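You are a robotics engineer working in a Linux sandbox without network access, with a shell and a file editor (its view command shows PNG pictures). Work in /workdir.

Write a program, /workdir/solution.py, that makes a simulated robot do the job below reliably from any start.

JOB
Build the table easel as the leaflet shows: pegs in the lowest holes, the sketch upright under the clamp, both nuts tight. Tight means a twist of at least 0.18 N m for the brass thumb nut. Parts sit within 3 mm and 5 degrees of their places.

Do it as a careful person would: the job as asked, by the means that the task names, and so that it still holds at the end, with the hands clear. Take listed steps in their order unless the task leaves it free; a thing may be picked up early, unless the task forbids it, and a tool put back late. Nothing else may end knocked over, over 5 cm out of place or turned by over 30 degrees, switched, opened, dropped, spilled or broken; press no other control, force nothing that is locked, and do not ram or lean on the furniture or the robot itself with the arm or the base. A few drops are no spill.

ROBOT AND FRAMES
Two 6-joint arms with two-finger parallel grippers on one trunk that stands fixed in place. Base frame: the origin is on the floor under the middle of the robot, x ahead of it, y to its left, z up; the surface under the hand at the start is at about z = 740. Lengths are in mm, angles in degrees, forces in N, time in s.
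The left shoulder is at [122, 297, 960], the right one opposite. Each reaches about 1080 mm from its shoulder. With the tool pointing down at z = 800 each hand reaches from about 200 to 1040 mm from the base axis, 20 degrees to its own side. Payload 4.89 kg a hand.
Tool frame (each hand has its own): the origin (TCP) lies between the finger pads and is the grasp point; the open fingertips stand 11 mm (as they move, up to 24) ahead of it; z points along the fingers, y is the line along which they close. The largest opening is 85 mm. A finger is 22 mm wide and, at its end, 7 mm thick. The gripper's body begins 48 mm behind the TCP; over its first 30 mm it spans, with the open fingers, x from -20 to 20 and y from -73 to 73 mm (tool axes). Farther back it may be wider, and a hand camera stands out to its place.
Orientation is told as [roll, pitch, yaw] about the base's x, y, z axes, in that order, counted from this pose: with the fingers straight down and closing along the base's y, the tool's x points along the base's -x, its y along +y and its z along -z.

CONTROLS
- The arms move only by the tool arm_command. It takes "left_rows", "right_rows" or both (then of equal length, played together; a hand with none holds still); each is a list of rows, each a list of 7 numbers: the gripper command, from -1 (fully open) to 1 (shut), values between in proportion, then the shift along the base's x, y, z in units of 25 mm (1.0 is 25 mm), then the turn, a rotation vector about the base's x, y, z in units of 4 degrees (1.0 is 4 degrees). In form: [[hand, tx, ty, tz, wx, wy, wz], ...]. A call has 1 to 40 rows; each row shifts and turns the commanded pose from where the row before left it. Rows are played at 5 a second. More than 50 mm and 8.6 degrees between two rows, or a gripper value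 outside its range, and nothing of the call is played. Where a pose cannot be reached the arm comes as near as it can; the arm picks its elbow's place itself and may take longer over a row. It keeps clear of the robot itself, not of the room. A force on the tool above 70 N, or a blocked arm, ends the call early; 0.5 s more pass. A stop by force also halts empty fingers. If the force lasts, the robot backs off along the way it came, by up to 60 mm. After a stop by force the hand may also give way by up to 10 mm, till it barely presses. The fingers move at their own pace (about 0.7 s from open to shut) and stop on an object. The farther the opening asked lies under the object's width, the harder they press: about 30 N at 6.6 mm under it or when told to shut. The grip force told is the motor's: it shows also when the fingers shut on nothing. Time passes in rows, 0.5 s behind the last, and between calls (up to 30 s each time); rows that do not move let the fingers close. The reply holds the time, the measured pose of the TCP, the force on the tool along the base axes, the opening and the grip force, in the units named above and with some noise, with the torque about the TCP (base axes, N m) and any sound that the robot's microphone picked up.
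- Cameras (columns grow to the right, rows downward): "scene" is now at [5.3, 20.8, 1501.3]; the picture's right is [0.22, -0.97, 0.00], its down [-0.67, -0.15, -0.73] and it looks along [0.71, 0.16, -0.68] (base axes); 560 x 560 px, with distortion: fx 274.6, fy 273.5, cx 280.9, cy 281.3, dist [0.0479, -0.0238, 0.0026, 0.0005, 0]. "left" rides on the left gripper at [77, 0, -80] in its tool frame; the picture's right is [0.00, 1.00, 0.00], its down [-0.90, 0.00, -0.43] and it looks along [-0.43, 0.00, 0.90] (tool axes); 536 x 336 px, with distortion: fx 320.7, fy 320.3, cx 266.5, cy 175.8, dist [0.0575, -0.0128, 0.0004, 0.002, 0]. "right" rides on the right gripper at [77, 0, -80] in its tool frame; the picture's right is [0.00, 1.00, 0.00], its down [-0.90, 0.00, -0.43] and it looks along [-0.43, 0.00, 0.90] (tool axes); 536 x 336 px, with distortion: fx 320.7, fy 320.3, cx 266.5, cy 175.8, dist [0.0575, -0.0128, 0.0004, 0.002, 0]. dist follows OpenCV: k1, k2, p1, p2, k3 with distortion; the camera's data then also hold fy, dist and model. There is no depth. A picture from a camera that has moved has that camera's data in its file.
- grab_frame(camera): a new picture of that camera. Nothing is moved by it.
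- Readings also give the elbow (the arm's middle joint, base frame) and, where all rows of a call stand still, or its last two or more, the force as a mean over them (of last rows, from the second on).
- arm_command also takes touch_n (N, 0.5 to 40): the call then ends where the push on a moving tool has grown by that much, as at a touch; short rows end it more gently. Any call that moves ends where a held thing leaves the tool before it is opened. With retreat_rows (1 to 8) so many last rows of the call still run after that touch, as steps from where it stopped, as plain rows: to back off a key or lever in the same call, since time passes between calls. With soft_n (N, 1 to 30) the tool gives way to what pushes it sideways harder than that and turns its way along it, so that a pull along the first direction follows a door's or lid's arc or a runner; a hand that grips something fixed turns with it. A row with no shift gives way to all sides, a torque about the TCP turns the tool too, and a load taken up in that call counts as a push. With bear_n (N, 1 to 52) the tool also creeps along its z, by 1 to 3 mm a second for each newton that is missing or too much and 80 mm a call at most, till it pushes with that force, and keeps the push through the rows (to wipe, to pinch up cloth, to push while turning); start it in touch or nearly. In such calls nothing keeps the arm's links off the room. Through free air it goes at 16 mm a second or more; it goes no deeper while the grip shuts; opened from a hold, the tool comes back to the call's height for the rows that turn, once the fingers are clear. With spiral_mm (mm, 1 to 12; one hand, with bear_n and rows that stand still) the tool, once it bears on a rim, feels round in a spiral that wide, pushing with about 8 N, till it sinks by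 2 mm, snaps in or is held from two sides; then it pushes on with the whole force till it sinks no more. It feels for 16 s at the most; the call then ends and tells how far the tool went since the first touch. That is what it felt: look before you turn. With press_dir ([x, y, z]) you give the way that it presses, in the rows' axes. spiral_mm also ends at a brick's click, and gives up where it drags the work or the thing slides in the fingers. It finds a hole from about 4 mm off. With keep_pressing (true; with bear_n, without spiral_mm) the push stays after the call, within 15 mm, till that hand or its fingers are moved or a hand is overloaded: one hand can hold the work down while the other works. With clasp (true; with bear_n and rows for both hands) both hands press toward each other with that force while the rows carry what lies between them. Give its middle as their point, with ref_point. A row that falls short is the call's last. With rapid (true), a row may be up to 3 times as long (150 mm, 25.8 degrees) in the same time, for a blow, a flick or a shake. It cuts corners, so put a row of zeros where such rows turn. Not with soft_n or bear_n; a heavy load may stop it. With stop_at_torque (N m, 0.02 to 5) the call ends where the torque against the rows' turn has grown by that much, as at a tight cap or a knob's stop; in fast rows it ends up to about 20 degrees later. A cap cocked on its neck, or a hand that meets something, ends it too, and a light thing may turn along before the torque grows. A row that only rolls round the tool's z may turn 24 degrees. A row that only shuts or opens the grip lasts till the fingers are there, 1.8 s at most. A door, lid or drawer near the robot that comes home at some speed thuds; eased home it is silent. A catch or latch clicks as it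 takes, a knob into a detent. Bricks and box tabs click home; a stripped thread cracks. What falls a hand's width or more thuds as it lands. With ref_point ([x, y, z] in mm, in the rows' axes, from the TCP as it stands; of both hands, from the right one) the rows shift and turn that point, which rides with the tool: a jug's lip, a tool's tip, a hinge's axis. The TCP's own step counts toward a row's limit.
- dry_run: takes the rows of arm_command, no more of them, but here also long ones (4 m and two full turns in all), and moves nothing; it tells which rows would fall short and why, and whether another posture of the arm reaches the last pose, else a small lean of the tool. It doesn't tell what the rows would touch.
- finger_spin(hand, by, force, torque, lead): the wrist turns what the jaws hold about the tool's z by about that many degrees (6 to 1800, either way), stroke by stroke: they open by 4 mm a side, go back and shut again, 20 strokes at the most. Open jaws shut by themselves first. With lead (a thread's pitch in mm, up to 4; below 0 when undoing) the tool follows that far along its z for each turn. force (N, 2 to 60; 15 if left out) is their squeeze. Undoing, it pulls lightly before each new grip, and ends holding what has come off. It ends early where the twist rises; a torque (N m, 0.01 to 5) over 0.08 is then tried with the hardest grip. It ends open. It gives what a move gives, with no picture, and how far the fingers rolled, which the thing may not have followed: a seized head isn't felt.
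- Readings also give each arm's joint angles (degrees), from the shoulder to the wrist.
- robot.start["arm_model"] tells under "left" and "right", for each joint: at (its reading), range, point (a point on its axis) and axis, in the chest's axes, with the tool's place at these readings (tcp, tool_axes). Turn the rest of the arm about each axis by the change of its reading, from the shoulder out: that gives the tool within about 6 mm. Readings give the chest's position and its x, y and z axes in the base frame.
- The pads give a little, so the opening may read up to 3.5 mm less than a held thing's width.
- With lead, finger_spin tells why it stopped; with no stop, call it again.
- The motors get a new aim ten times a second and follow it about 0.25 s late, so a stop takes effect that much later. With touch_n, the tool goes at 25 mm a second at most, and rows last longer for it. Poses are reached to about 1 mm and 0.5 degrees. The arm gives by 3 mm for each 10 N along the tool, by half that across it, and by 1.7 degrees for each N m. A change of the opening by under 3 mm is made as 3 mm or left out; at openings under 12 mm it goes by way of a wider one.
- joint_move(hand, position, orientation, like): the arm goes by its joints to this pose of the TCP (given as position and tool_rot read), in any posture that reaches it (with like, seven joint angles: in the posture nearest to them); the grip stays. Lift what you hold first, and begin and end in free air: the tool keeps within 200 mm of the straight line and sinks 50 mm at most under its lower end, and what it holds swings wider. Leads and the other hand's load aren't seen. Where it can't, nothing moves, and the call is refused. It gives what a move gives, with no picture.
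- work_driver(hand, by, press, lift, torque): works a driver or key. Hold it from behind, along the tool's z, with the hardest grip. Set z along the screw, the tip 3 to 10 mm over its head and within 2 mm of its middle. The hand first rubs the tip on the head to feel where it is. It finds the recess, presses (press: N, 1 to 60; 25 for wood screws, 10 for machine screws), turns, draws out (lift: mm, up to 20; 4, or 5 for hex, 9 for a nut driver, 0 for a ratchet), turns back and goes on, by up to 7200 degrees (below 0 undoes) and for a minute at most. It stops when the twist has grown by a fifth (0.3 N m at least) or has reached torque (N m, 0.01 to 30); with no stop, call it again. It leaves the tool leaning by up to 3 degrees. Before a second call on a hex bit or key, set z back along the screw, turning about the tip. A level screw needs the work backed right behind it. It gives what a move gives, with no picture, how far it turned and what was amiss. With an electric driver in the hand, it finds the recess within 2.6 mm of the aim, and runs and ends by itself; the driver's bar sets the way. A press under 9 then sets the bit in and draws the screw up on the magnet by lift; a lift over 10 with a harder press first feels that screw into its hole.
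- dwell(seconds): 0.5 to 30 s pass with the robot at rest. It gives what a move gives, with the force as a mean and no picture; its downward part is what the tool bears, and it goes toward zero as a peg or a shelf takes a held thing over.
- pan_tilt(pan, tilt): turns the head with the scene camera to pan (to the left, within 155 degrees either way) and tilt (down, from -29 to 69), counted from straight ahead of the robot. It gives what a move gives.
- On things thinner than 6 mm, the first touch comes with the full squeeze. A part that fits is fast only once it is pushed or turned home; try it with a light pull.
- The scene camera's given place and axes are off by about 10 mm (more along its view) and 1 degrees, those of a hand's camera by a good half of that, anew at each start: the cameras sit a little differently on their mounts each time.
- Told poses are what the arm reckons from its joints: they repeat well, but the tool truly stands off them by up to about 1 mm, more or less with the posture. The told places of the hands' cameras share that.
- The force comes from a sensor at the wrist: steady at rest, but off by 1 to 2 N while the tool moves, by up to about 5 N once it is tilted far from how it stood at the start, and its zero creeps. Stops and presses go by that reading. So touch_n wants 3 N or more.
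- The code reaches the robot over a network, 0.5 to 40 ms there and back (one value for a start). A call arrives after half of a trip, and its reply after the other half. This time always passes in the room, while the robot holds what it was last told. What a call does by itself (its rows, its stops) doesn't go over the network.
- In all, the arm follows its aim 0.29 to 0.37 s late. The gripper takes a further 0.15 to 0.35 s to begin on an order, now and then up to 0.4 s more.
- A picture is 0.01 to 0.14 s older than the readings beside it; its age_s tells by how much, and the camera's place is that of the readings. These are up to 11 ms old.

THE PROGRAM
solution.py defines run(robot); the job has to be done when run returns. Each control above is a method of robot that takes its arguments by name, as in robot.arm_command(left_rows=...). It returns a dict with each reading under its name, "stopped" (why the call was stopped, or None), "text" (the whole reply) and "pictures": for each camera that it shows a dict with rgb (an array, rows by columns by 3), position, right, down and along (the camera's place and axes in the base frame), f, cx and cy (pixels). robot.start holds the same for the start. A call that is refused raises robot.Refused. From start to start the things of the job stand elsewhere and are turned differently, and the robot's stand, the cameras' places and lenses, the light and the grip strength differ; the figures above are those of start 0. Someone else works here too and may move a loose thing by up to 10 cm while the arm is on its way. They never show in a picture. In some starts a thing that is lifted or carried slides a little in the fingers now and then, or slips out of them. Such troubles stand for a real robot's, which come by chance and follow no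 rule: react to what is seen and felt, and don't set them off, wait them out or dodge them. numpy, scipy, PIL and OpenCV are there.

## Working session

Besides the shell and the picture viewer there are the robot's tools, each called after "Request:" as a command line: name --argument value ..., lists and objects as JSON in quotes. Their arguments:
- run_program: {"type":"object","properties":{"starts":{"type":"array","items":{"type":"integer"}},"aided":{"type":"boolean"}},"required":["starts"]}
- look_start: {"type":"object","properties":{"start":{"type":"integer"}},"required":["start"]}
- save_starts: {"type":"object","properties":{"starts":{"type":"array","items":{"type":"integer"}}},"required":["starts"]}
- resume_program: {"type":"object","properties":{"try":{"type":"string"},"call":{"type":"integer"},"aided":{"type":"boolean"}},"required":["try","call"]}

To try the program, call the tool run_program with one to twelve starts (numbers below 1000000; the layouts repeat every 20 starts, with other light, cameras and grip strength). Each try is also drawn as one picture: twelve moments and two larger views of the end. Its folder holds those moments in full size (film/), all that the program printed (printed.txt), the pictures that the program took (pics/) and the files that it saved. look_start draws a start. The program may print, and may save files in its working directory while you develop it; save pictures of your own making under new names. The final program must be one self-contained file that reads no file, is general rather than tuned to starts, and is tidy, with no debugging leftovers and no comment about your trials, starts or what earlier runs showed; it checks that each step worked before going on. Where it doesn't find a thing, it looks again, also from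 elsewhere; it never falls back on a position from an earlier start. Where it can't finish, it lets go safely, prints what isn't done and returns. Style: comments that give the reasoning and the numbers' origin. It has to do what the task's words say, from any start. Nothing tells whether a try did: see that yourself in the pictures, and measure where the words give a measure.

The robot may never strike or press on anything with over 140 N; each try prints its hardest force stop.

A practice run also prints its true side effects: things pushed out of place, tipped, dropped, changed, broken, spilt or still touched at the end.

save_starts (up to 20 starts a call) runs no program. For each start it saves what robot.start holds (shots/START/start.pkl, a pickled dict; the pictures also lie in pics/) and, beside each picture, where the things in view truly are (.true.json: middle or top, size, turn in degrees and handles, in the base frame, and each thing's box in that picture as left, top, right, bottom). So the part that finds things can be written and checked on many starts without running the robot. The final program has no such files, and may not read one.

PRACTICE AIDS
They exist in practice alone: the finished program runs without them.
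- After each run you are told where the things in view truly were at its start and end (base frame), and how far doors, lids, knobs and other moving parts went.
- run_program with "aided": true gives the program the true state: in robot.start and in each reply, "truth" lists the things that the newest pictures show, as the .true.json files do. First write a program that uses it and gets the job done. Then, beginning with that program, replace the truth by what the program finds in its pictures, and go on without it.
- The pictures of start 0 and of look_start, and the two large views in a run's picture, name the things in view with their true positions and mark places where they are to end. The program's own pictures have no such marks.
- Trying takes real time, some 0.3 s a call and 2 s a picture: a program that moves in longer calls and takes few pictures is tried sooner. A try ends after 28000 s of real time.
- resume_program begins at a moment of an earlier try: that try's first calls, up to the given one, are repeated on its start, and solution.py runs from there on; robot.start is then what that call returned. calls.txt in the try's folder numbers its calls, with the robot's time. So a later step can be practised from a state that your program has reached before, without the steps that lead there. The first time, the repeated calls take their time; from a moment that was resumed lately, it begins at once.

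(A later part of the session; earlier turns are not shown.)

Request:
run_program --starts '[137,138,139,140,141,142,143,144,145,146,147,148]' --aided true

```text
start 137: the program ran to its end; ended at 1020 s after 440 calls; force stops 0; side effects: none; picture: runs/044_start137/film.png
truly, at the start (base frame, mm): easel base middle [638.0, -43.0, 770.0], turned -13.0 degrees; canvas ledge middle [856.0, -106.0, 749.0], turned -73.0 degrees; sketched canvas middle [797.0, -374.0, 811.0], turned -72.0 degrees; canvas clamp middle [720.0, 214.0, 749.0], turned -72.0 degrees; top rail middle [846.0, 101.0, 746.0], turned -82.0 degrees; steel water cup middle [549.0, -270.0, 765.0], turned -154.0 degrees; easel upright middle [531.0, 250.0, 748.0], turned 9.0 degrees; ledge peg middle [538.0, -425.0, 764.0], turned 73.0 degrees; brass washer middle [626.0, -280.0, 769.0], turned -90.0 degrees; easel upright middle [601.0, 223.0, 748.0], turned 4.0 degrees; ledge peg middle [591.0, -178.0, 764.0], turned -110.0 degrees; brass washer middle [626.0, -335.0, 769.0], turned -90.0 degrees; brass thumb nut middle [622.0, -410.0, 767.0], turned -90.0 degrees; brass thumb nut middle [678.0, -410.0, 767.0], turned -90.0 degrees; small parts block middle [650.0, -350.0, 754.0], turned -90.0 degrees; easel leaflet middle [1023.0, 247.0, 873.0], turned -93.0 degrees
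truly, at the end (base frame, mm): easel base middle [595.0, -20.0, 770.0], turned -90.0 degrees; canvas ledge middle [624.0, -20.0, 845.0], turned -90.0 degrees; sketched canvas middle [629.0, -19.0, 912.0], turned -90.0 degrees; canvas clamp middle [649.0, -19.0, 976.0], turned -90.0 degrees; top rail middle [663.0, -19.0, 998.0], turned -90.0 degrees; steel water cup middle [545.0, -101.0, 774.0], turned 176.0 degrees; easel upright middle [641.0, -79.0, 888.0], turned -90.0 degrees; ledge peg middle [614.0, -79.0, 831.0], turned -127.0 degrees; easel upright middle [641.0, 40.0, 888.0], turned -91.0 degrees; brass thumb nut middle [665.0, 40.0, 1014.0], turned -105.0 degrees; brass thumb nut middle [665.0, -79.0, 1014.0], turned -102.0 degrees
The easel is built.

start 138: the program ran to its end; ended at 1065 s after 480 calls; force stops 0; side effects: none; picture: runs/044_start138/film.png
truly, at the start (base frame, mm): easel base middle [787.0, 67.0, 770.0], turned 5.0 degrees; canvas ledge middle [696.0, 430.0, 749.0], turned -96.0 degrees; sketched canvas middle [826.0, -137.0, 811.0], turned -80.0 degrees; canvas clamp middle [782.0, 408.0, 749.0], turned -88.0 degrees; top rail middle [850.0, 396.0, 746.0], turned -89.0 degrees; steel water cup middle [541.0, -179.0, 765.0], turned -5.0 degrees; easel upright middle [528.0, 339.0, 748.0], turned 1.0 degrees; ledge peg middle [571.0, 32.0, 764.0], turned 144.0 degrees; brass washer middle [672.0, -128.0, 769.0], turned -101.0 degrees; easel upright middle [593.0, 429.0, 748.0], turned 0.0 degrees; ledge peg middle [662.0, 272.0, 764.0], turned 9.0 degrees; brass washer middle [661.0, -182.0, 769.0], turned -101.0 degrees; brass thumb nut middle [643.0, -255.0, 767.0], turned -101.0 degrees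; brass thumb nut middle [699.0, -265.0, 767.0], turned -101.0 degrees; small parts block middle [682.0, -201.0, 754.0], turned -101.0 degrees; canvas holder middle [826.0, -137.0, 755.0], turned -80.0 degrees
truly, at the end (base frame, mm): easel base middle [596.0, 80.0, 770.0], turned -80.0 degrees; canvas ledge middle [625.0, 85.0, 845.0], turned -80.0 degrees; sketched canvas middle [630.0, 87.0, 912.0], turned -80.0 degrees; canvas clamp middle [650.0, 89.0, 976.0], turned -80.0 degrees; top rail middle [664.0, 92.0, 998.0], turned 100.0 degrees; steel water cup middle [561.0, -9.0, 774.0], turned -25.0 degrees; easel upright middle [632.0, 147.0, 888.0], turned -81.0 degrees; ledge peg middle [625.0, 25.0, 831.0], turned -72.0 degrees; easel upright middle [652.0, 29.0, 888.0], turned -81.0 degrees; ledge peg middle [605.0, 142.0, 831.0], turned -126.0 degrees; brass washer middle [675.0, 33.0, 1005.0], turned -151.0 degrees; brass thumb nut middle [656.0, 151.0, 1014.0], turned -68.0 degrees; brass thumb nut middle [676.0, 34.0, 1014.0], turned -59.0 degrees
The easel is built.

start 139: the program ran to its end; ended at 1007 s after 430 calls; force stops 0; side effects: none; picture: runs/044_start139/film.png
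truly, at the start (base frame, mm): easel base middle [619.0, 76.0, 770.0], turned -84.0 degrees; canvas ledge middle [652.0, 422.0, 749.0], turned -89.0 degrees; sketched canvas middle [764.0, -170.0, 811.0], turned -86.0 degrees; canvas clamp middle [730.0, 357.0, 749.0], turned -86.0 degrees; top rail middle [791.0, 379.0, 746.0], turned -89.0 degrees; steel water cup middle [474.0, -3.0, 765.0], turned -31.0 degrees; easel upright middle [508.0, 367.0, 748.0], turned 3.0 degrees; ledge peg middle [800.0, 62.0, 764.0], turned -117.0 degrees; brass washer middle [546.0, -107.0, 769.0], turned -85.0 degrees; easel upright middle [575.0, 370.0, 748.0], turned -4.0 degrees; ledge peg middle [917.0, -123.0, 764.0], turned 40.0 degrees; brass washer middle [550.0, -161.0, 769.0], turned -85.0 degrees; brass thumb nut middle [552.0, -236.0, 767.0], turned -85.0 degrees; brass thumb nut middle [608.0, -232.0, 767.0], turned -85.0 degrees; small parts block middle [575.0, -174.0, 754.0], turned -85.0 degrees; canvas holder middle [764.0, -170.0, 755.0], turned -86.0 degrees
truly, at the end (base frame, mm): easel base middle [619.0, 77.0, 770.0], turned -84.0 degrees; canvas ledge middle [649.0, 80.0, 845.0], turned -84.0 degrees; sketched canvas middle [653.0, 81.0, 913.0], turned -83.0 degrees; canvas clamp middle [675.0, 83.0, 976.0], turned -84.0 degrees; top rail middle [689.0, 84.0, 998.0], turned 96.0 degrees; steel water cup middle [579.0, -11.0, 774.0], turned -51.0 degrees; easel upright middle [673.0, 22.0, 888.0], turned -84.0 degrees; easel upright middle [659.0, 141.0, 888.0], turned -84.0 degrees; brass washer middle [696.0, 25.0, 1005.0], turned -140.0 degrees; brass thumb nut middle [697.0, 25.0, 1014.0], turned -136.0 degrees; brass thumb nut middle [684.0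, 144.0, 1014.0], turned -97.0 degrees
The easel is built.

start 140: the program ran to its end; ended at 986 s after 439 calls; force stops 0; side effects: none; picture: runs/044_start140/film.png
truly, at the start (base frame, mm): easel base middle [752.0, 100.0, 770.0], turned 88.0 degrees; canvas ledge middle [644.0, 440.0, 749.0], turned -88.0 degrees; sketched canvas middle [778.0, -161.0, 811.0], turned -98.0 degrees; canvas clamp middle [729.0, 328.0, 749.0], turned -80.0 degrees; top rail middle [807.0, 420.0, 746.0], turned -88.0 degrees; steel water cup middle [534.0, 151.0, 765.0], turned -10.0 degrees; easel upright middle [515.0, 489.0, 748.0], turned 4.0 degrees; ledge peg middle [927.0, -76.0, 764.0], turned 23.0 degrees; brass washer middle [533.0, -111.0, 769.0], turned -97.0 degrees; easel upright middle [579.0, 470.0, 748.0], turned -2.0 degrees; ledge peg middle [609.0, -35.0, 764.0], turned -93.0 degrees; brass washer middle [527.0, -166.0, 769.0], turned -97.0 degrees; brass thumb nut middle [514.0, -240.0, 767.0], turned -97.0 degrees; brass thumb nut middle [569.0, -246.0, 767.0], turned -97.0 degrees; small parts block middle [549.0, -183.0, 754.0], turned -97.0 degrees; canvas holder middle [778.0, -161.0, 755.0], turned -98.0 degrees
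truly, at the end (base frame, mm): easel base middle [657.0, 111.0, 770.0], turned -101.0 degrees; canvas ledge middle [686.0, 106.0, 846.0], turned -101.0 degrees; sketched canvas middle [691.0, 105.0, 912.0], turned -101.0 degrees; canvas clamp middle [711.0, 101.0, 976.0], turned -101.0 degrees; top rail middle [725.0, 98.0, 998.0], turned 79.0 degrees; steel water cup middle [593.0, 40.0, 774.0], turned -51.0 degrees; easel upright middle [692.0, 44.0, 888.0], turned -101.0 degrees; ledge peg middle [664.0, 49.0, 831.0], turned 130.0 degrees; easel upright middle [714.0, 161.0, 888.0], turned -101.0 degrees; brass thumb nut middle [738.0, 156.0, 1014.0], turned -25.0 degrees; brass thumb nut middle [716.0, 39.0, 1014.0], turned -51.0 degrees
The easel is built.

start 141: the program ran to its end; ended at 1400 s after 627 calls; force stops 0; side effects: none; picture: runs/044_start141/film.png
truly, at the start (base frame, mm): easel base middle [820.0, -38.0, 770.0], turned -57.0 degrees; canvas ledge middle [789.0, 325.0, 749.0], turned -91.0 degrees; sketched canvas middle [934.0, -282.0, 811.0], turned -60.0 degrees; canvas clamp middle [879.0, 247.0, 749.0], turned -99.0 degrees; top rail middle [975.0, 246.0, 746.0], turned -88.0 degrees; steel water cup middle [635.0, -282.0, 765.0], turned 2.0 degrees; easel upright middle [635.0, 279.0, 748.0], turned 1.0 degrees; ledge peg middle [653.0, -72.0, 764.0], turned 18.0 degrees; brass washer middle [737.0, -239.0, 769.0], turned -83.0 degrees; easel upright middle [686.0, 250.0, 748.0], turned 0.0 degrees; ledge peg middle [637.0, -152.0, 764.0], turned 119.0 degrees; brass washer middle [744.0, -294.0, 769.0], turned -83.0 degrees; brass thumb nut middle [750.0, -369.0, 767.0], turned -83.0 degrees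; brass thumb nut middle [806.0, -361.0, 767.0], turned -83.0 degrees; small parts block middle [770.0, -305.0, 754.0], turned -83.0 degrees; canvas holder middle [934.0, -282.0, 755.0], turned -60.0 degrees
truly, at the end (base frame, mm): easel base middle [667.0, -1.0, 770.0], turned -90.0 degrees; canvas ledge middle [696.0, -1.0, 846.0], turned -90.0 degrees; sketched canvas middle [701.0, -2.0, 912.0], turned -90.0 degrees; canvas clamp middle [721.0, -1.0, 976.0], turned -90.0 degrees; top rail middle [735.0, -2.0, 998.0], turned -90.0 degrees; steel water cup middle [616.0, -82.0, 774.0], turned -57.0 degrees; easel upright middle [713.0, -61.0, 888.0], turned -91.0 degrees; ledge peg middle [685.0, -61.0, 831.0], turned 128.0 degrees; brass washer middle [736.0, 59.0, 1005.0], turned 166.0 degrees; easel upright middle [713.0, 59.0, 888.0], turned -91.0 degrees; ledge peg middle [686.0, 59.0, 831.0], turned 72.0 degrees; brass thumb nut middle [737.0, -61.0, 1014.0], turned 34.0 degrees; brass thumb nut middle [737.0, 58.0, 1014.0], turned -40.0 degrees
While fitting the nut: the nut has slipped out of the fingers.
While fitting the nut: the nut is not where it was.
While fitting the cup: the cup is not where it was.
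The easel is built.

start 142: the program ran to its end; ended at 1102 s after 487 calls; force stops 0; side effects: none; picture: runs/044_start142/film.png
truly, at the start (base frame, mm): easel base middle [864.0, -30.0, 770.0], turned -2.0 degrees; canvas ledge middle [743.0, 293.0, 749.0], turned -91.0 degrees; sketched canvas middle [898.0, -240.0, 811.0], turned -118.0 degrees; canvas clamp middle [908.0, 265.0, 749.0], turned -95.0 degrees; top rail middle [805.0, 100.0, 746.0], turned 169.0 degrees; steel water cup middle [670.0, 77.0, 765.0], turned 1.0 degrees; easel upright middle [594.0, 305.0, 748.0], turned 0.0 degrees; ledge peg middle [685.0, -204.0, 764.0], turned -137.0 degrees; brass washer middle [677.0, -277.0, 769.0], turned -87.0 degrees; easel upright middle [665.0, 319.0, 748.0], turned 6.0 degrees; ledge peg middle [690.0, -41.0, 764.0], turned -59.0 degrees; brass washer middle [679.0, -332.0, 769.0], turned -87.0 degrees; brass thumb nut middle [679.0, -407.0, 767.0], turned -87.0 degrees; brass thumb nut middle [735.0, -405.0, 767.0], turned -87.0 degrees; small parts block middle [704.0, -346.0, 754.0], turned -87.0 degrees
truly, at the end (base frame, mm): easel base middle [615.0, -50.0, 770.0], turned -90.0 degrees; canvas ledge middle [644.0, -50.0, 845.0], turned -90.0 degrees; sketched canvas middle [650.0, -50.0, 912.0], turned -90.0 degrees; canvas clamp middle [670.0, -50.0, 976.0], turned -90.0 degrees; top rail middle [684.0, -50.0, 998.0], turned -90.0 degrees; steel water cup middle [565.0, -132.0, 774.0], turned -30.0 degrees; easel upright middle [661.0, 10.0, 888.0], turned -90.0 degrees; ledge peg middle [634.0, -110.0, 831.0], turned 80.0 degrees; easel upright middle [661.0, -110.0, 888.0], turned -90.0 degrees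; ledge peg middle [634.0, 10.0, 831.0], turned 95.0 degrees; brass thumb nut middle [686.0, 10.0, 1014.0], turned 130.0 degrees; brass thumb nut middle [686.0, -109.0, 1014.0], turned -96.0 degrees
While fitting the peg: the peg has slipped out of the fingers.
The easel is built.

start 143: the program ran to its end; ended at 1062 s after 461 calls; force stops 0; side effects: none; picture: runs/044_start143/film.png
truly, at the start (base frame, mm): easel base middle [697.0, 21.0, 770.0], turned -61.0 degrees; canvas ledge middle [695.0, 394.0, 749.0], turned 89.0 degrees; sketched canvas middle [832.0, -257.0, 811.0], turned -76.0 degrees; canvas clamp middle [789.0, 333.0, 749.0], turned -89.0 degrees; top rail middle [853.0, 297.0, 746.0], turned -91.0 degrees; steel water cup middle [726.0, -384.0, 765.0], turned -4.0 degrees; easel upright middle [537.0, 342.0, 748.0], turned 12.0 degrees; ledge peg middle [878.0, -40.0, 764.0], turned -96.0 degrees; easel upright middle [610.0, 311.0, 748.0], turned 2.0 degrees; ledge peg middle [899.0, -111.0, 764.0], turned 118.0 degrees; brass thumb nut middle [567.0, -306.0, 767.0], turned -89.0 degrees; brass thumb nut middle [623.0, -305.0, 767.0], turned -89.0 degrees; small parts block middle [593.0, -246.0, 754.0], turned -89.0 degrees; canvas holder middle [832.0, -257.0, 755.0], turned -76.0 degrees; easel leaflet middle [988.0, 316.0, 873.0], turned -90.0 degrees
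truly, at the end (base frame, mm): easel base middle [596.0, 0.0, 770.0], turned -91.0 degrees; canvas ledge middle [626.0, 0.0, 846.0], turned -91.0 degrees; sketched canvas middle [631.0, -4.0, 912.0], turned -91.0 degrees; canvas clamp middle [652.0, -1.0, 976.0], turned -91.0 degrees; top rail middle [666.0, -1.0, 998.0], turned -91.0 degrees; steel water cup middle [545.0, -82.0, 774.0], turned -30.0 degrees; easel upright middle [644.0, 59.0, 888.0], turned -91.0 degrees; easel upright middle [642.0, -60.0, 888.0], turned -91.0 degrees; brass thumb nut middle [668.0, 59.0, 1014.0], turned 12.0 degrees; brass thumb nut middle [667.0, -60.0, 1014.0], turned -102.0 degrees
The easel is built.

start 144: the program ran to its end; ended at 1190 s after 513 calls; force stops 0; side effects: none; picture: runs/044_start144/film.png
truly, at the start (base frame, mm): easel base middle [846.0, 64.0, 770.0], turned -88.0 degrees; canvas ledge middle [810.0, 353.0, 749.0], turned -107.0 degrees; sketched canvas middle [860.0, -167.0, 811.0], turned -92.0 degrees; canvas clamp middle [907.0, 445.0, 749.0], turned 89.0 degrees; top rail middle [965.0, 323.0, 746.0], turned 90.0 degrees; steel water cup middle [645.0, 161.0, 765.0], turned -95.0 degrees; easel upright middle [635.0, 396.0, 748.0], turned 5.0 degrees; ledge peg middle [1038.0, 72.0, 764.0], turned -67.0 degrees; brass washer middle [700.0, -121.0, 769.0], turned -92.0 degrees; easel upright middle [708.0, 421.0, 748.0], turned 4.0 degrees; ledge peg middle [619.0, -163.0, 764.0], turned 67.0 degrees; brass washer middle [698.0, -176.0, 769.0], turned -92.0 degrees; brass thumb nut middle [691.0, -250.0, 767.0], turned -92.0 degrees; brass thumb nut middle [747.0, -252.0, 767.0], turned -92.0 degrees; small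 parts block middle [721.0, -191.0, 754.0], turned -92.0 degrees; canvas holder middle [860.0, -167.0, 755.0], turned -92.0 degrees
truly, at the end (base frame, mm): easel base middle [668.0, 102.0, 770.0], turned -91.0 degrees; canvas ledge middle [698.0, 101.0, 845.0], turned -91.0 degrees; sketched canvas middle [703.0, 101.0, 912.0], turned -91.0 degrees; canvas clamp middle [724.0, 100.0, 976.0], turned -91.0 degrees; top rail middle [738.0, 100.0, 998.0], turned 89.0 degrees; steel water cup middle [616.0, 21.0, 774.0], turned -66.0 degrees; easel upright middle [714.0, 41.0, 888.0], turned -91.0 degrees; easel upright middle [716.0, 160.0, 888.0], turned -91.0 degrees; brass washer middle [737.0, 40.0, 1005.0], turned -157.0 degrees; brass thumb nut middle [741.0, 160.0, 1014.0], turned -104.0 degrees; brass thumb nut middle [738.0, 40.0, 1014.0], turned 22.0 degrees
While fitting the rail: the rail has slipped out of the fingers.
The easel is built.

start 145: the program ran to its end; ended at 1448 s after 719 calls; force stops 0; side effects: none; picture: runs/044_start145/film.png
truly, at the start (base frame, mm): easel base middle [932.0, 49.0, 770.0], turned -175.0 degrees; canvas ledge middle [689.0, 314.0, 749.0], turned -86.0 degrees; sketched canvas middle [866.0, -171.0, 811.0], turned -80.0 degrees; canvas clamp middle [839.0, 271.0, 749.0], turned -84.0 degrees; top rail middle [858.0, 476.0, 746.0], turned -99.0 degrees; steel water cup middle [735.0, 87.0, 765.0], turned 91.0 degrees; easel upright middle [583.0, 435.0, 748.0], turned -1.0 degrees; ledge peg middle [561.0, -305.0, 764.0], turned 68.0 degrees; brass washer middle [588.0, -53.0, 769.0], turned -105.0 degrees; easel upright middle [627.0, 383.0, 748.0], turned 1.0 degrees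; ledge peg middle [698.0, -190.0, 764.0], turned -15.0 degrees; brass washer middle [574.0, -106.0, 769.0], turned -105.0 degrees; brass thumb nut middle [551.0, -177.0, 767.0], turned -105.0 degrees; brass thumb nut middle [605.0, -192.0, 767.0], turned -105.0 degrees; small parts block middle [593.0, -126.0, 754.0], turned -105.0 degrees; easel leaflet middle [1020.0, 425.0, 873.0], turned -97.0 degrees
truly, at the end (base frame, mm): easel base middle [583.0, 142.0, 770.0], turned -81.0 degrees; canvas ledge middle [612.0, 146.0, 846.0], turned -81.0 degrees; sketched canvas middle [617.0, 147.0, 912.0], turned -81.0 degrees; canvas clamp middle [638.0, 151.0, 976.0], turned -81.0 degrees; top rail middle [652.0, 154.0, 998.0], turned 99.0 degrees; steel water cup middle [735.0, 87.0, 765.0], turned 91.0 degrees; easel upright middle [639.0, 90.0, 888.0], turned -81.0 degrees; ledge peg middle [611.0, 86.0, 831.0], turned -137.0 degrees; easel upright middle [620.0, 209.0, 888.0], turned -81.0 degrees; ledge peg middle [592.0, 204.0, 831.0], turned 133.0 degrees; brass thumb nut middle [691.0, 22.0, 754.0], turned 134.0 degrees; brass thumb nut middle [644.0, 213.0, 1014.0], turned 169.0 degrees
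While setting the base: the upright has slipped out of the fingers.
While fitting the nut: the nut has slipped out of the fingers.
While fitting the nut: the nut has slipped out of the fingers.
While fitting the nut: no hand can bring a nut to its place.
While fitting the nut: no hand can bring a nut to its place.
While fitting the nut: no hand can bring a nut to its place.
While fitting the nut: no hand can bring a nut to its place.
While fitting the nut: no hand can bring a nut to its place.
While fitting the nut: no hand can bring a nut to its place.
Not done: fitting the nut; fitting the cup.

start 146: the program ran to its end; ended at 1034 s after 439 calls; force stops 0; side effects: none; picture: runs/044_start146/film.png
truly, at the start (base frame, mm): easel base middle [816.0, 26.0, 770.0], turned -82.0 degrees; canvas ledge middle [752.0, 315.0, 749.0], turned -89.0 degrees; sketched canvas middle [828.0, -266.0, 811.0], turned -109.0 degrees; canvas clamp middle [822.0, 295.0, 749.0], turned -90.0 degrees; top rail middle [879.0, 314.0, 746.0], turned -90.0 degrees; steel water cup middle [669.0, 1.0, 765.0], turned -102.0 degrees; easel upright middle [575.0, 291.0, 748.0], turned 7.0 degrees; ledge peg middle [767.0, -135.0, 764.0], turned -99.0 degrees; brass washer middle [640.0, -261.0, 769.0], turned -90.0 degrees; easel upright middle [639.0, 329.0, 748.0], turned 5.0 degrees; ledge peg middle [695.0, -151.0, 764.0], turned 86.0 degrees; brass washer middle [640.0, -316.0, 769.0], turned -90.0 degrees; brass thumb nut middle [636.0, -391.0, 767.0], turned -90.0 degrees; brass thumb nut middle [692.0, -391.0, 767.0], turned -90.0 degrees; small parts block middle [664.0, -331.0, 754.0], turned -90.0 degrees; canvas holder middle [828.0, -266.0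, 755.0], turned -109.0 degrees
truly, at the end (base frame, mm): easel base middle [616.0, -1.0, 770.0], turned -90.0 degrees; canvas ledge middle [645.0, -1.0, 846.0], turned -90.0 degrees; sketched canvas middle [651.0, 0.0, 912.0], turned -90.0 degrees; canvas clamp middle [671.0, 0.0, 976.0], turned -90.0 degrees; top rail middle [685.0, -1.0, 998.0], turned -90.0 degrees; steel water cup middle [565.0, -82.0, 774.0], turned -132.0 degrees; easel upright middle [662.0, 59.0, 888.0], turned -90.0 degrees; ledge peg middle [635.0, -60.0, 831.0], turned 88.0 degrees; easel upright middle [662.0, -60.0, 888.0], turned -90.0 degrees; brass thumb nut middle [687.0, 59.0, 1014.0], turned -104.0 degrees; brass thumb nut middle [687.0, -60.0, 1014.0], turned -109.0 degrees
The easel is built.

start 147: the program ran to its end; ended at 983 s after 431 calls; force stops 0; side effects: none; picture: runs/044_start147/film.png
truly, at the start (base frame, mm): easel base middle [677.0, -16.0, 770.0], turned -66.0 degrees; canvas ledge middle [650.0, 279.0, 749.0], turned -86.0 degrees; sketched canvas middle [709.0, -315.0, 811.0], turned -109.0 degrees; canvas clamp middle [726.0, 270.0, 749.0], turned -90.0 degrees; top rail middle [802.0, 309.0, 746.0], turned -73.0 degrees; steel water cup middle [470.0, -336.0, 765.0], turned 32.0 degrees; easel upright middle [497.0, 214.0, 748.0], turned 9.0 degrees; ledge peg middle [833.0, -71.0, 764.0], turned 4.0 degrees; brass washer middle [553.0, -217.0, 769.0], turned -93.0 degrees; easel upright middle [581.0, 326.0, 748.0], turned -4.0 degrees; ledge peg middle [866.0, -226.0, 764.0], turned -84.0 degrees; brass washer middle [550.0, -272.0, 769.0], turned -93.0 degrees; brass thumb nut middle [543.0, -347.0, 767.0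], turned -93.0 degrees; brass thumb nut middle [599.0, -349.0, 767.0], turned -93.0 degrees; small parts block middle [574.0, -288.0, 754.0], turned -93.0 degrees; canvas holder middle [709.0, -315.0, 755.0], turned -109.0 degrees
truly, at the end (base frame, mm): easel base middle [595.0, -50.0, 770.0], turned -90.0 degrees; canvas ledge middle [624.0, -50.0, 845.0], turned -90.0 degrees; sketched canvas middle [629.0, -50.0, 912.0], turned -90.0 degrees; canvas clamp middle [649.0, -50.0, 976.0], turned -90.0 degrees; top rail middle [663.0, -50.0, 999.0], turned 90.0 degrees; steel water cup middle [545.0, -132.0, 774.0], turned -56.0 degrees; easel upright middle [641.0, -110.0, 888.0], turned -91.0 degrees; easel upright middle [641.0, 10.0, 888.0], turned -91.0 degrees; ledge peg middle [614.0, -109.0, 831.0], turned 85.0 degrees; brass thumb nut middle [665.0, 10.0, 1014.0], turned -73.0 degrees; brass thumb nut middle [665.0, -109.0, 1014.0], turned -97.0 degrees
The easel is built.

start 148: the program ran to its end; ended at 1144 s after 501 calls; force stops 0; side effects: none; picture: runs/044_start148/film.png
truly, at the start (base frame, mm): easel base middle [692.0, -49.0, 770.0], turned 160.0 degrees; canvas ledge middle [723.0, 120.0, 749.0], turned 179.0 degrees; sketched canvas middle [800.0, -282.0, 811.0], turned -69.0 degrees; canvas clamp middle [715.0, 286.0, 749.0], turned -109.0 degrees; top rail middle [811.0, 295.0, 746.0], turned -85.0 degrees; steel water cup middle [491.0, 28.0, 765.0], turned -113.0 degrees; easel upright middle [476.0, 262.0, 748.0], turned 8.0 degrees; ledge peg middle [869.0, -120.0, 764.0], turned -12.0 degrees; brass washer middle [617.0, -220.0, 769.0], turned -96.0 degrees; easel upright middle [536.0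, 330.0, 748.0], turned -1.0 degrees; ledge peg middle [522.0, -54.0, 764.0], turned 177.0 degrees; brass washer middle [611.0, -274.0, 769.0], turned -96.0 degrees; brass thumb nut middle [599.0, -349.0, 767.0], turned -96.0 degrees; brass thumb nut middle [654.0, -355.0, 767.0], turned -96.0 degrees; small parts block middle [633.0, -292.0, 754.0], turned -96.0 degrees; canvas holder middle [800.0, -282.0, 755.0], turned -69.0 degrees
truly, at the end (base frame, mm): easel base middle [626.0, -50.0, 770.0], turned -90.0 degrees; canvas ledge middle [656.0, -50.0, 846.0], turned -90.0 degrees; sketched canvas middle [662.0, -50.0, 912.0], turned -90.0 degrees; canvas clamp middle [682.0, -50.0, 976.0], turned -90.0 degrees; top rail middle [696.0, -50.0, 998.0], turned -90.0 degrees; steel water cup middle [577.0, -132.0, 774.0], turned 157.0 degrees; easel upright middle [673.0, 10.0, 888.0], turned -90.0 degrees; ledge peg middle [645.0, -110.0, 831.0], turned 87.0 degrees; easel upright middle [673.0, -110.0, 888.0], turned -90.0 degrees; brass thumb nut middle [698.0, 10.0, 1014.0], turned -42.0 degrees; brass thumb nut middle [698.0, -110.0, 1014.0], turned -101.0 degrees
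While fitting the peg: the peg does not find its hole.
The easel is built.
```

```bash
cd /workdir/runs && ../dev/sm.sh 044; for d in 044_start*; do echo "${d##*start}: $(grep -A30 '  tip' $d/log.txt | grep '  tip\|landed' | awk '{printf "%s %s; ", $2,$3}')"; done; for d in 044_start*; do echo "${d##*start}: $(sed -n '/== checkpoint 8$/,/== checkpoint 9$/p' $d/log.txt | grep 'result\|SLID\|AGAIN\|landed' | cut -c8-120| sed 's/  */ /g' | tr '\n' ';')"; done
```

```text
137:  stuck 0 spiral 0
138:  stuck 4 spiral 0
139:  stuck 1 spiral 1
140:  stuck 1 spiral 2
141:  647.1 the nut has slipped out of the fingers ;1007.0 the nut is not where it was ;1305.7 the cup is not where it was ; stuck 0 spiral 0
142:  305.2 the peg has slipped out of the fingers ; stuck 0 spiral 1
143:  402.8 AGAIN -4.89 1.99 True; 422.6 AGAIN 2.00 0.67 True; stuck 0 spiral 2
144:  292.4 route (10, 0.05); 517.1 the rail has slipped out of the fingers ; 588.6 route (10, 0.05); stuck 0 spiral 2
145:  74.4 the upright has slipped out of the fingers ; 679.9 the nut has slipped out of the fingers ; 782.3 the nut has slipped out of the fingers ;1082.4 no hand can bring a nut to its place ;1157.1 no hand can bring a nut to its place ;1228.8 no hand can bring a nut to its place ;1298.3 no hand can bring a nut to its place ;1369.0 no hand can bring a nut to its place ;1440.0 no hand can bring a nut  stuck 0 spiral 0
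146:  stuck 0 spiral 0
147:  stuck 0 spiral 1
148:  246.4 the peg does not find its hole ; stuck 0 spiral 1
137: tip 8.36; landed 5.91; tip 8.80; landed 6.83; landed 0.51; 
138: tip 8.17; landed 5.85; tip 7.80; landed 5.64; landed 1.18; 
139: tip 8.56; landed 6.52; tip 8.33; landed 8.45; landed 6.27; 
140: tip 8.77; landed 8.83; landed 6.55; tip 8.85; landed 6.72; 
141: tip 8.42; landed 6.26; tip 8.30; landed 6.36; 
142: tip 8.50; landed 6.25; tip 8.26; landed 6.22; 
143: tip 7.57; landed 5.59; tip 8.20; landed 5.76; 
144: tip 7.95; landed 5.75; tip 7.58; landed 5.43; 
145: tip 8.55; landed 6.39; 
146: tip 8.53; landed 6.22; tip 7.77; landed 5.44; 
147: tip 6.40; landed 4.40; tip 8.29; landed 6.28; 
148: tip 8.24; landed 6.10; tip 9.14; landed 7.02; landed 0.66; 
137:  landed -0.93 12.00; result [-1.47 0.8 -0.42 -0.27 0.75 0.11] 0.97 3 [0.77, 0.7, 0.69, 0.75, 0.97, 0.61, 0.54, 0.63, 0.63];
138:  landed -2.21 12.00; result [ 0.46 0.67 -2.2 -0.19 -0. 0.34] 0.97 3 [0.71, 0.64, 0.67, 0.77, 0.97, 0.62, 0.55, 0.52, 0.53];
139:  landed -0.70 12.00; result [-0.35 0.33 -0.27 -0.14 -0.16 -0.14] 0.95 2 [0.76, 0.68, 0.63, 0.95, 0.95, 0.73, 0.84, 0.93, 0.76];
140:  landed -0.58 12.00; result [-0.1 0.55 -0.73 -0.06 0.01 0.01] 0.97 2 [0.57, 0.49, 0.47, 0.97, 0.97, 0.73, 0.62, 0.63, 0.69];
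141:  SLID; landed -2.66 12.00; result [ 0.74 0.6 -1.2 -0.31 -0.23 -0.08] 0.94 2 [0.71, 0.77, 0.57, 0.95, 0.94, 0.94, 0.6, 0.59, 0.64];
142:  landed -0.99 12.00; result [-0.06 0.74 -1.14 -0.25 0.04 -0.13] 0.97 3 [0.65, 0.62, 0.49, 0.57, 0.97, 0.8, 0.68, 0.84, 0.89];
143:  landed -1.20 12.00; result [-4.89 1.3 1.99 -0.08 1.71 -0.13] 0.97 3 [0.69, 0.78, 0.69, 0.76, 0.97, 0.65, 0.62, 0.5, 0.52]; AGAIN -4.89 1.99 True; landed 2.45 12.00; result [ 2. 1.18 0.67 -0.28 0.81 -0.29] 0.97 3 [0.68, 0.76, 0.64, 0.7, 0.97, 0.97, 0.62, 0.59, 0.59]; AGAIN 2.00 0.67 True; landed 1.31 12.00; result [ 1.61 0.99 0.16 -0.27 0.74 -0.08] 0.97 3 [0.62, 0.75, 0.61, 0.7, 0.97, 0.97, 0.63, 0.64, 0.6];
144:  landed -0.18 12.00; result [-0.78 -0.17 -1.18 -0.37 0.08 -0.12] 0.96 2 [0.59, 0.5, 0.43, 0.96, 0.96, 0.69, 0.77, 0.67, 0.7];
145:  SLID; landed -1.46 12.00; result [ 1.43 0.53 -1.45 -0.2 -0.18 0.03] 0.93 2 [0.54, 0.61, 0.44, 0.93, 0.93, 0.93, 0.68, 0.45, 0.49];
146:  landed -1.61 12.00; result [ 0.26 0.96 -1.83 -0.17 -0.23 0.19] 0.97 3 [0.8, 0.76, 0.76, 0.81, 0.97, 0.69, 0.6, 0.68, 0.69];
147:  landed 10.05 12.00; result [-1.1 0.78 -2.39 -0.36 0.48 0.2 ] 0.97 3 [0.55, 0.7, 0.6, 0.81, 0.97, 0.64, 0.52, 0.52, 0.59];
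148:  landed -1.50 12.00; result [-1.4 0.6 -1.12 -0.26 0.7 0.15] 0.97 3 [0.84, 0.74, 0.72, 0.79, 0.97, 0.58, 0.49, 0.51, 0.56];
```

```bash
cd /workdir/runs && sed -n '/== checkpoint 8$/,/== checkpoint 10$/p' 044_start143/log.txt | grep -v arrived | cut -c1-150 | sed 's/  */ /g' | head -70; grep -h TRUTH 044_start143/log.txt | cut -c1-900; ls 044_start143/*canvas*
```

```text
 361.3 == checkpoint 8
 361.3 take canvas right merit 0.0 cost 0.0 opening 38
 369.1 sight canvas [ 0.21 0.06 0.04 0. 0. -0.02] 0.90
 372.3 down [ 0.42 -0.53 0.25 -0. 0.4 0.06] [ 0.2 -0.2 0.9] None 
 374.2 shut [ 0.44 -0.62 0.25 -0. 0.4 0.06] 15.50 42.90 [ 0.01 -0.44 0.92]
 382.6 in hand [ 0. -0.14 -0.04 0.01 -0. 0.05] 0.69
 382.6 loose [ 0.01 -0.18 -0. ] 0.69 0.69
 382.6 easel [-1.57 -2.21 0.76 -0. -0. 0.96] 0.64
 382.6 mate [ 0.07 -0.2 -0. 0.09 0.03 -0. ] 0.26 top [ 0.19 -0.53 -0. ]
 382.6 mate [-0.33 0.06 -0.21 -0.02 0.13 0.01] 0.40 top [ 0.14 0.15 -0.21]
 390.5 [-0.69 -0.38 11.92 -0.19 0.23 -0.19] [0. 0. 0.] [0. 0. 0.] 15.50
 391.4 [-1.39 -0.32 10.06 -0.09 0.42 -0.15] [-1.1 0. 1.12] [ 0.02 -0.12 0.01] 15.50
 392.3 [-1.3 -0.47 6.57 -0.09 0.42 -0.15] [-1.4 -0.29 1.06] [ 0.09 -0.16 0.01] 15.50
 393.2 [-1. -0.51 4.63 -0.09 0.42 -0.15] [-1.1 0.18 0.74] [-0. -0.1 0.04] 15.50
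 394.1 [-0.8 -0.53 1.57 -0.09 0.32 -0.17] [-1.2 0.2 1.16] [ 0.02 -0.15 0.03] 15.50
 395.0 [-0.6 -0.44 0.05 -0.09 0.32 -0.17] [-1.7 0.06 1.94] [ 0.04 -0.25 0.03] 15.50
 395.9 [-0.97 -0.6 -1.2 -0.09 0.01 -0.13] [-0.81 -0.6 5.28] [ 0.15 -0.28 0.03] 15.50
 395.9 landed -1.20 12.00
 402.8 result [-4.89 1.3 1.99 -0.08 1.71 -0.13] 0.97 3 [0.69, 0.78, 0.69, 0.76, 0.97, 0.65, 0.62, 0.5, 0.52]
 402.8 AGAIN -4.89 1.99 True
 411.2 [-0.79 0.22 11.96 0.01 0.32 -0.17] [0. 0. 0.] [0. 0. 0.] 15.50
 412.1 [-0.58 0.53 9.78 0.01 0.23 -0.19] [ 0.59 -0.61 0.49] [ 0.07 0.08 -0.02] 15.50
 413.0 [-0.62 0.49 6.85 -0.09 0.25 -0.29] [ 0.39 -0.74 1.18] [ 0.06 0.03 -0.02] 15.50
 413.9 [-0.69 0.2 4.66 -0.09 0.23 -0.19] [ 0.69 -0.92 1.05] [ 0.15 0.13 -0.01] 15.50
 414.8 [-0.5 -0.01 2.54 0.01 0.32 -0.17] [ 0.09 -0.77 2.91] [ 0.12 -0.04 -0.01] 15.50
 415.7 [-0.3 0.01 2.45 0.01 0.23 -0.19] [ 0.68 -1.45 6.95] [ 0.12 0.08 -0.02] 15.50
 415.7 landed 2.45 12.00
 422.6 result [ 2. 1.18 0.67 -0.28 0.81 -0.29] 0.97 3 [0.68, 0.76, 0.64, 0.7, 0.97, 0.97, 0.62, 0.59, 0.59]
 422.6 AGAIN 2.00 0.67 True
 434.1 [ 0.96 -0.62 11.98 -0.19 -0.05 0.17] [0. 0. 0.] [0. 0. 0.] 15.50
 435.0 [ 1.12 -0.54 9.45 -0.19 -0.13 0.05] [ 0.6 -0.34 0.65] [-0. 0.04 -0.04] 15.50
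 435.9 [ 1.12 -0.36 7.45 -0.19 -0.13 0.05] [ 0.69 -0.95 0.63] [ 0.08 0.07 -0.03] 15.50
 436.8 [ 1.11 -0.58 4.39 -0.29 -0.13 0.05] [ 0.89 -0.66 0.69] [-0. 0.1 -0.04] 15.50
 437.7 [ 1.11 -0.39 2.39 -0.29 -0.22 0.03] [ 0.79 -0.93 1.05] [ 0.05 0.03 -0.04] 15.50
 438.6 [ 0.82 -0.7 1.31 -0.29 0.17 0.11] [ 1.48 -1.64 4.17] [ 0.18 0.3 -0.01] 15.50
 438.6 landed 1.31 12.00
 445.5 result [ 1.61 0.99 0.16 -0.27 0.74 -0.08] 0.97 3 [0.62, 0.75, 0.61, 0.7, 0.97, 0.97, 0.63, 0.64, 0.6]
 445.5 == checkpoint 9
 445.5 take clamp left merit -0.0 cost 0.0 opening 72
 453.3 sight clamp [-0.19 0.14 0.6 0. -0. 0.05] 0.98
 456.5 down [ 0.77 0. -0.12 0.2 -0.2 -0.26] [-0.5 0.3 0.2] None 
 458.4 shut [ 0.77 -0.1 -0.12 0.1 -0.2 -0.26] 50.00 42.30 [-0.51 0.04 0.3 ]
 465.8 in hand [-0. 0.09 -0.18 -0. -0.01 -0.16] 0.90
 465.8 easel [-0.21 1.43 0.43 -0. -0. -0.59] 0.84
 465.8 mate [-0.02 0.03 -0. -0.02 -0.01 0. ] 0.38 top [-0.07 0.11 -0. ]
 465.8 mate [-0.19 0.02 0.21 -0. 0.06 -0.01] 0.82 top [0.02 0.03 0.21]
 468.1 in hand [ 0. 0.08 -0.18 -0. -0.01 -0.16] 0.89
 468.1 mate [-0.91 0.55 -0.07 0.35 0.18 0.02] 0.73 top [-0.29 -0.65 -0.07]
 468.1 mate [-0.16 0.03 0.2 -0.02 0.04 -0.01] 0.82 top [0.03 0.13 0.41]
 475.2 [ 0.57 0.01 51.02 0.13 0.14 0.28] [0. 0. 0.] [0. 0. 0.] 50.00
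 476.1 [ 0.28 0.51 47.96 0.13 0.14 0.28] [-0.4 -0.31 0.04] [ 0.06 -0.07 -0.01] 50.00
 477.0 [ 0.68 0.83 45.78 0.13 0.14 0.28] [-0.7 -0.11 0.59] [ 0.02 -0.11 -0.01] 50.00
 477.9 [ 0.68 0.56 43.49 0.13 0.14 0.28] [-0. -0.14 0.18] [ 0.01 -0.01 -0. ] 50.00
 479.2 [ 0.28 0.38 30.82 0.13 0.14 0.28] [-0.5 -0.17 -0.14] [ 0.04 -0.07 0. ] 50.00
 480.4 [-0.02 0.07 22.5 0.13 0.14 0.28] [-0.3 -0.16 -0.23] [ 0.04 -0.05 -0. ] 50.00
 481.3 [ 0.09 0.8 19.28 0.13 0.14 0.28] [-0.3 -0.31 0.04] [ 0.05 -0.05 -0. ] 50.00
 482.2 [ 0.19 0.06 16.8 0.13 0.14 0.28] [-0.2 -0.51 0. ] [ 0.09 -0.04 0.01] 50.00
 483.1 [ 0.09 0.48 14.64 0.13 0.14 0.28] [-0.5 -0.19 -0.04] [ 0.05 -0.06 -0.01] 50.00
 484.2 [0.29 0.42 6.58 0.13 0.14 0.28] [-0.2 -0.82 0.55] [ 0.15 -0.01 -0. ] 50.00
 485.1 [0.19 0.69 4.69 0.13 0.14 0.28] [-0.7 -0.98 0.32] [ 0.16 -0.12 -0.03] 50.00
 486.0 [ 0.29 -0.03 2.11 0.13 0.14 0.28] [-0.2 -0.14 0.18] [ 0.05 -0.04 0. ] 50.00
 486.9 [ 0.19 0.76 -0.9 0.13 0.14 0.28] [-0.4 -0.21 0.57] [ 0.03 -0.09 -0.01] 50.00
 487.8 [ 0.36 -0.17 -1.38 0.13 -0.06 0.24] [-0.51 -0.86 3.91] [-0.02 -0.18 -0.02] 50.00
 488.7 [ 0.45 -0.62 -1.67 0.13 -0.06 0.24] [-0.31 -1.29 9.22] [-0.14 -0.08 -0.02] 50.00
 488.7 landed -1.67 2.50
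 492.9 result [-0.47 0.47 -1.64 -0.21 -0.29 0.33] 0.94 1 [0.94, 0.93, 0.92]
 492.9 == checkpoint 10
1062.4 TRUTH [('easel base', [596.0, 0.0, 770.0], -91.0, 0), ('canvas ledge', [626.0, 0.0, 846.0], -91.0, 11), ('sketched canvas', [631.0, -4.0, 912.0], -91.0, 11), ('canvas clamp', [652.0, -1.0, 976.0], -91.0, 11), ('top rail', [666.0, -1.0, 998.0], -91.0, 11), ('steel water cup', [545.0, -82.0, 774.0], -30.0, 0), ('easel upright', [644.0, 59.0, 888.0], -91.0, 11), ('easel upright', [642.0, -60.0, 888.0], -91.0, 11), ('ledge peg', [615.0, -60.0, 831.0], -85.0, 80), ('brass thumb nut', [668.0, 59.0, 1014.0], 12.0, 11), ('brass thumb nut', [667.0, -60.0, 1014.0], -102.0, 11)]
044_start143/s021_sight_canvas.jpg
044_start143/s022_line_canvas.jpg
044_start143/s023_done_canvas.jpg
044_start143/s024_done_canvas.jpg
044_start143/s025_done_canvas.jpg
044_start143/s026_done_canvas.jpg
044_start143/s027_done_canvas.jpg
044_start143/s028_done_canvas.jpg
044_start143/s029_done_canvas.jpg
044_start143/s030_done_canvas.jpg
044_start143/s031_done_canvas.jpg
```

```bash
cd /workdir/dev && python3 -c "
from mont import *
import glob
d='/workdir/runs/044_start143/'
mont([d+'s022_line_canvas.jpg',d+'s029_done_canvas.jpg',d+'s030_done_canvas.jpg',d+'s031_done_canvas.jpg'],'/workdir/m0.png',2,0.8)"
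```

```text
(no output)
```

View /workdir/m0.png

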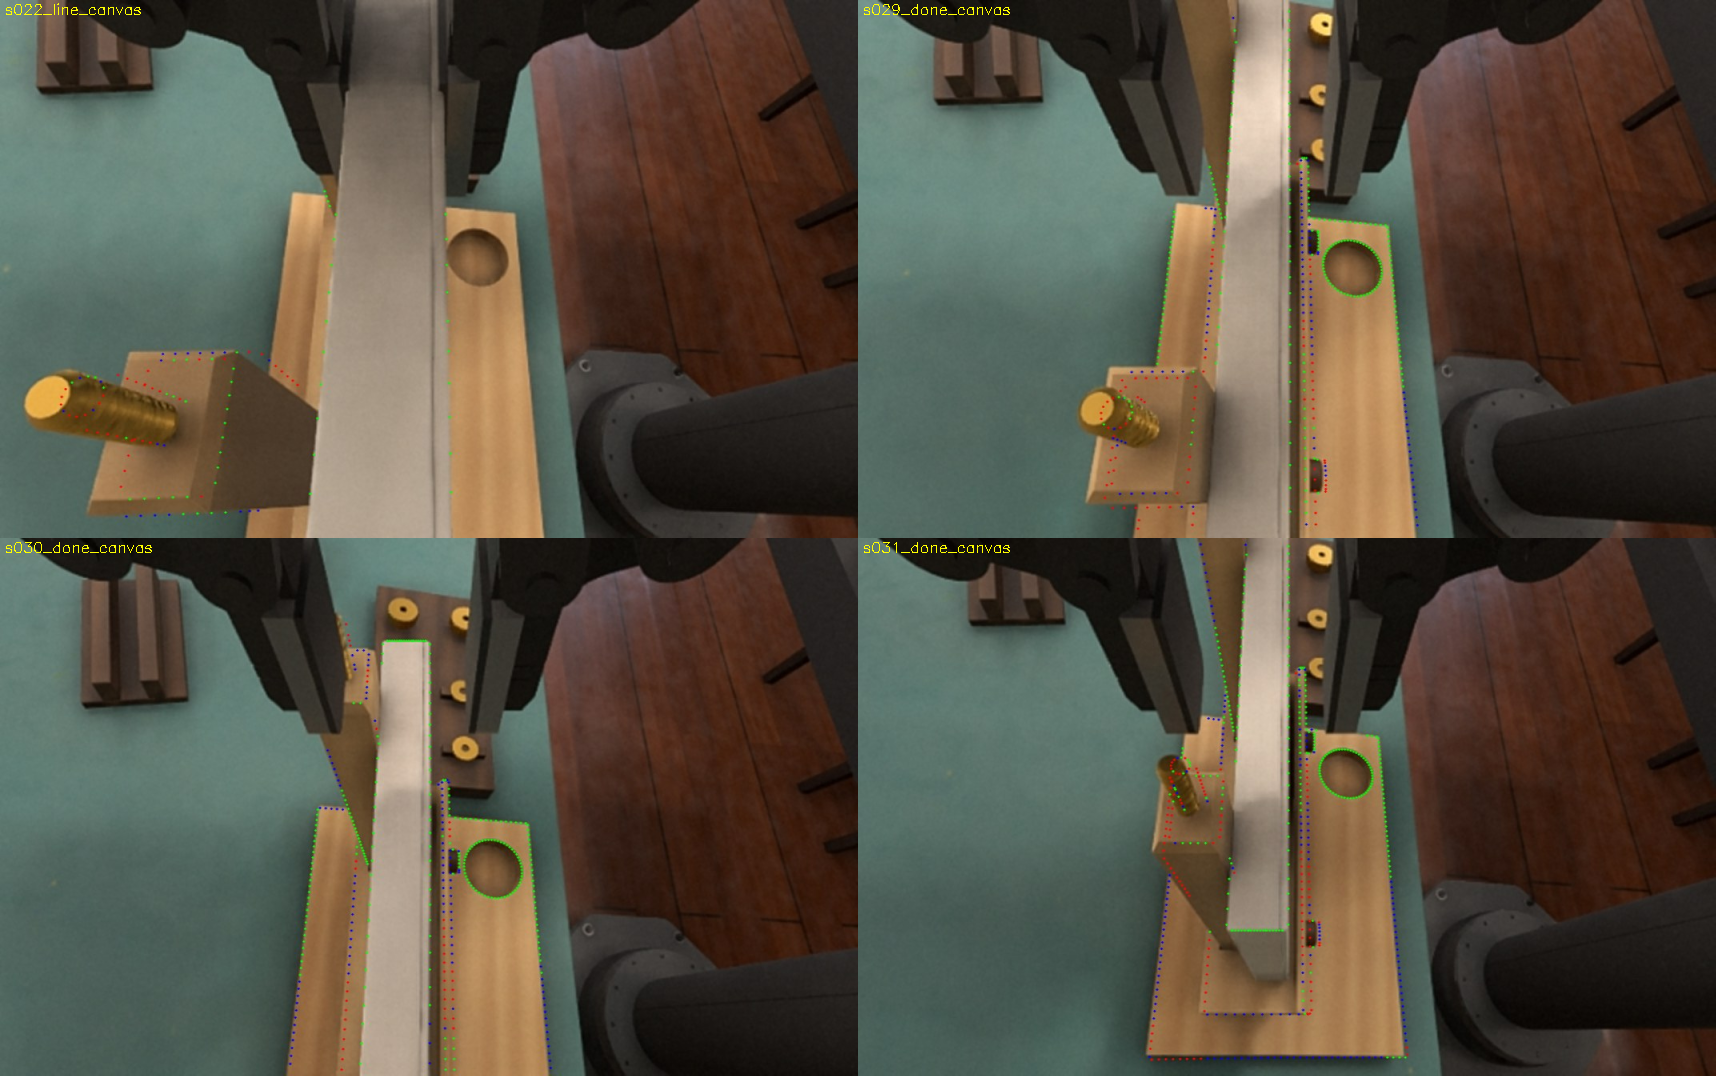

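```bash
cd /workdir/dev && cat vw.py && cat > t_can.py <<'E'
from vw import *
import glob,re,ast
g['log']=lambda *a:None
for d in sorted(glob.glob('/workdir/runs/044_start*')):
    L=open(d+'/log.txt').read(); T=ast.literal_eval(re.search(r'TRUTH (.*)',L).group(1)); T={n:(np.array(c),y) for n,c,y,_ in T[::-1]}
    b,y=T['easel base']; true=(T['sketched canvas'][0]-b)@[np.cos(np.radians(y)),np.sin(np.radians(y)),0]
    seg=L[L.index('== checkpoint 8\n'):L.index('== checkpoint 9\n')]; m=[l for l in seg.split('\n') if 'result' in l][-1]; t=float(m.split()[0]); n=int(re.search(r'\] [\d.]+ (\d)',m).group(1))
    ps=[p for p in sorted(glob.glob(d+'/v*.pkl')) if pickle.load(open(p,'rb'))['time']<=t+.01][-n:]
    W,arm,v0=load(None,ps[0]); views=[load(None,p)[2] for p in ps]
    can=[x for x in W.things if x.kind=='canvas'][0]; goal0=can.pose
    out=[]
    for refit in (0,1):
        if refit:
            for part in W.built(): part.pose=W.base.pose@part.place
            mv=W.sight_easel(views)
        goal=can.pose=W.base.pose@STEPS[5][1] if refit else goal0
        pivot=goal@shift(0,0,63); tr=[]
        for x in range(-20,21,5):
            mv,e=fit(views,[Thing('canvas',goal@shift(x))],pivot,(2,2,3,1,1,1),W.solids([can])); tr.append((e-.002*abs(x),mv@goal@shift(x)))
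        f=max(tr,key=lambda r:r[0])[1]; out.append(apply(inv(goal)@f,(0,0,127))-[0,0,127])
    print(d[-3:],n,'true %.1f'%true,'old ref',out[0],'refit',out[1])
E
python3 t_can.py
```

```text
# offline access to the views kept by a dev run
import pickle,glob,offline
g=offline.load('x_dev.py'); globals().update({k:v for k,v in g.items() if not k.startswith('__')})
g['log']=lambda *a:print(*[('%.2f'%x if isinstance(x,float) else x) for x in a]); g['extra']=lambda a:''
def load(run,n):
    d=pickle.load(open(glob.glob(f'/workdir/runs/{run}*/v{n:03d}.pkl')[0] if isinstance(n,int) else n,'rb'))
    W=Job(offline.FakeRobot(0)); a=W.arms[d['side']=='right']; DEV['W']=W
    a.mount,a.teal,a.pose,a.aim,a.width,a.opening=d['mount'],d['teal'],d['tool'],d['tool'],d['width'],d['width']
    W.table,W.top=d['table'],d['top']
    for k,p,pl,h in d['things']:
        t=Thing(k,p); t.place,t.held=pl,h; W.things.append(t)
        if k=='base': W.base=t
        if h is not None: a.load=t
    W.solids()
    return W,a,View(d,a)
def zoom(v,things,at,half=45,s=7,screens=()):
    c=v.project(at)[0].round().astype(int); x0,y0=np.clip(c-half,0,v.size-2*half)
    im=cv2.resize(np.ascontiguousarray(v.rgb[y0:y0+2*half,x0:x0+2*half,::-1]),None,fx=s,fy=s,interpolation=cv2.INTER_CUBIC)
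    for th in things:
        t=Trace(v,th.shape,inv(v.pose)@th.pose,[*screens,*[b for o in things if o is not th for b in o.solids()]]).search(2.5); m=t.match(np.zeros(len(t.uv)),1)[0]
        for p,mm in zip(t.uv,m): cv2.circle(im,tuple((((p-[x0,y0]+.5)*s-.5)*16).round().astype(int)),26,(0,255,0) if abs(mm)<.7 else (255,0,0) if abs(mm)<2 else (0,0,255),-1,cv2.LINE_AA,4)
    return im
137 3 true -1.0 old ref [-0.77  2.42 -0.17] refit [ 0.08  0.69 -0.81]
138 3 true -1.0 old ref [-0.59  1.87 -0.66] refit [-1.31  1.53 -1.57]
139 2 true -0.4 old ref [ 0.51  0.52 -0.12] refit [-0.69  0.28 -0.11]
140 2 true -0.6 old ref [ 0.34  1.62 -0.3 ] refit [-0.33 -0.26 -0.56]
141 2 true 1.0 old ref [-0.31  1.29  0.36] refit [ 0.35  0.7  -1.43]
142 3 true 0.0 old ref [ 0.12  1.72 -0.24] refit [-0.1   1.21 -2.25]
143 3 true 3.4 old ref [ 2.15  1.99 -1.22] refit [ 3.03  0.59 -1.47]
144 2 true 0.4 old ref [-1.2   1.44 -1.43] refit [-2.23  0.63 -2.26]
145 2 true 0.4 old ref [-0.09  1.43 -2.15] refit [ 0.67  1.25 -1.23]
146 3 true -1.0 old ref [-0.29  1.44 -0.98] refit [-0.92  1.09 -1.63]
147 3 true 0.0 old ref [-14.58   0.23   3.23] refit [-0.49  1.75 -2.66]
148 3 true 0.0 old ref [-0.16  2.    0.18] refit [ 0.05  0.77 -0.55]
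```

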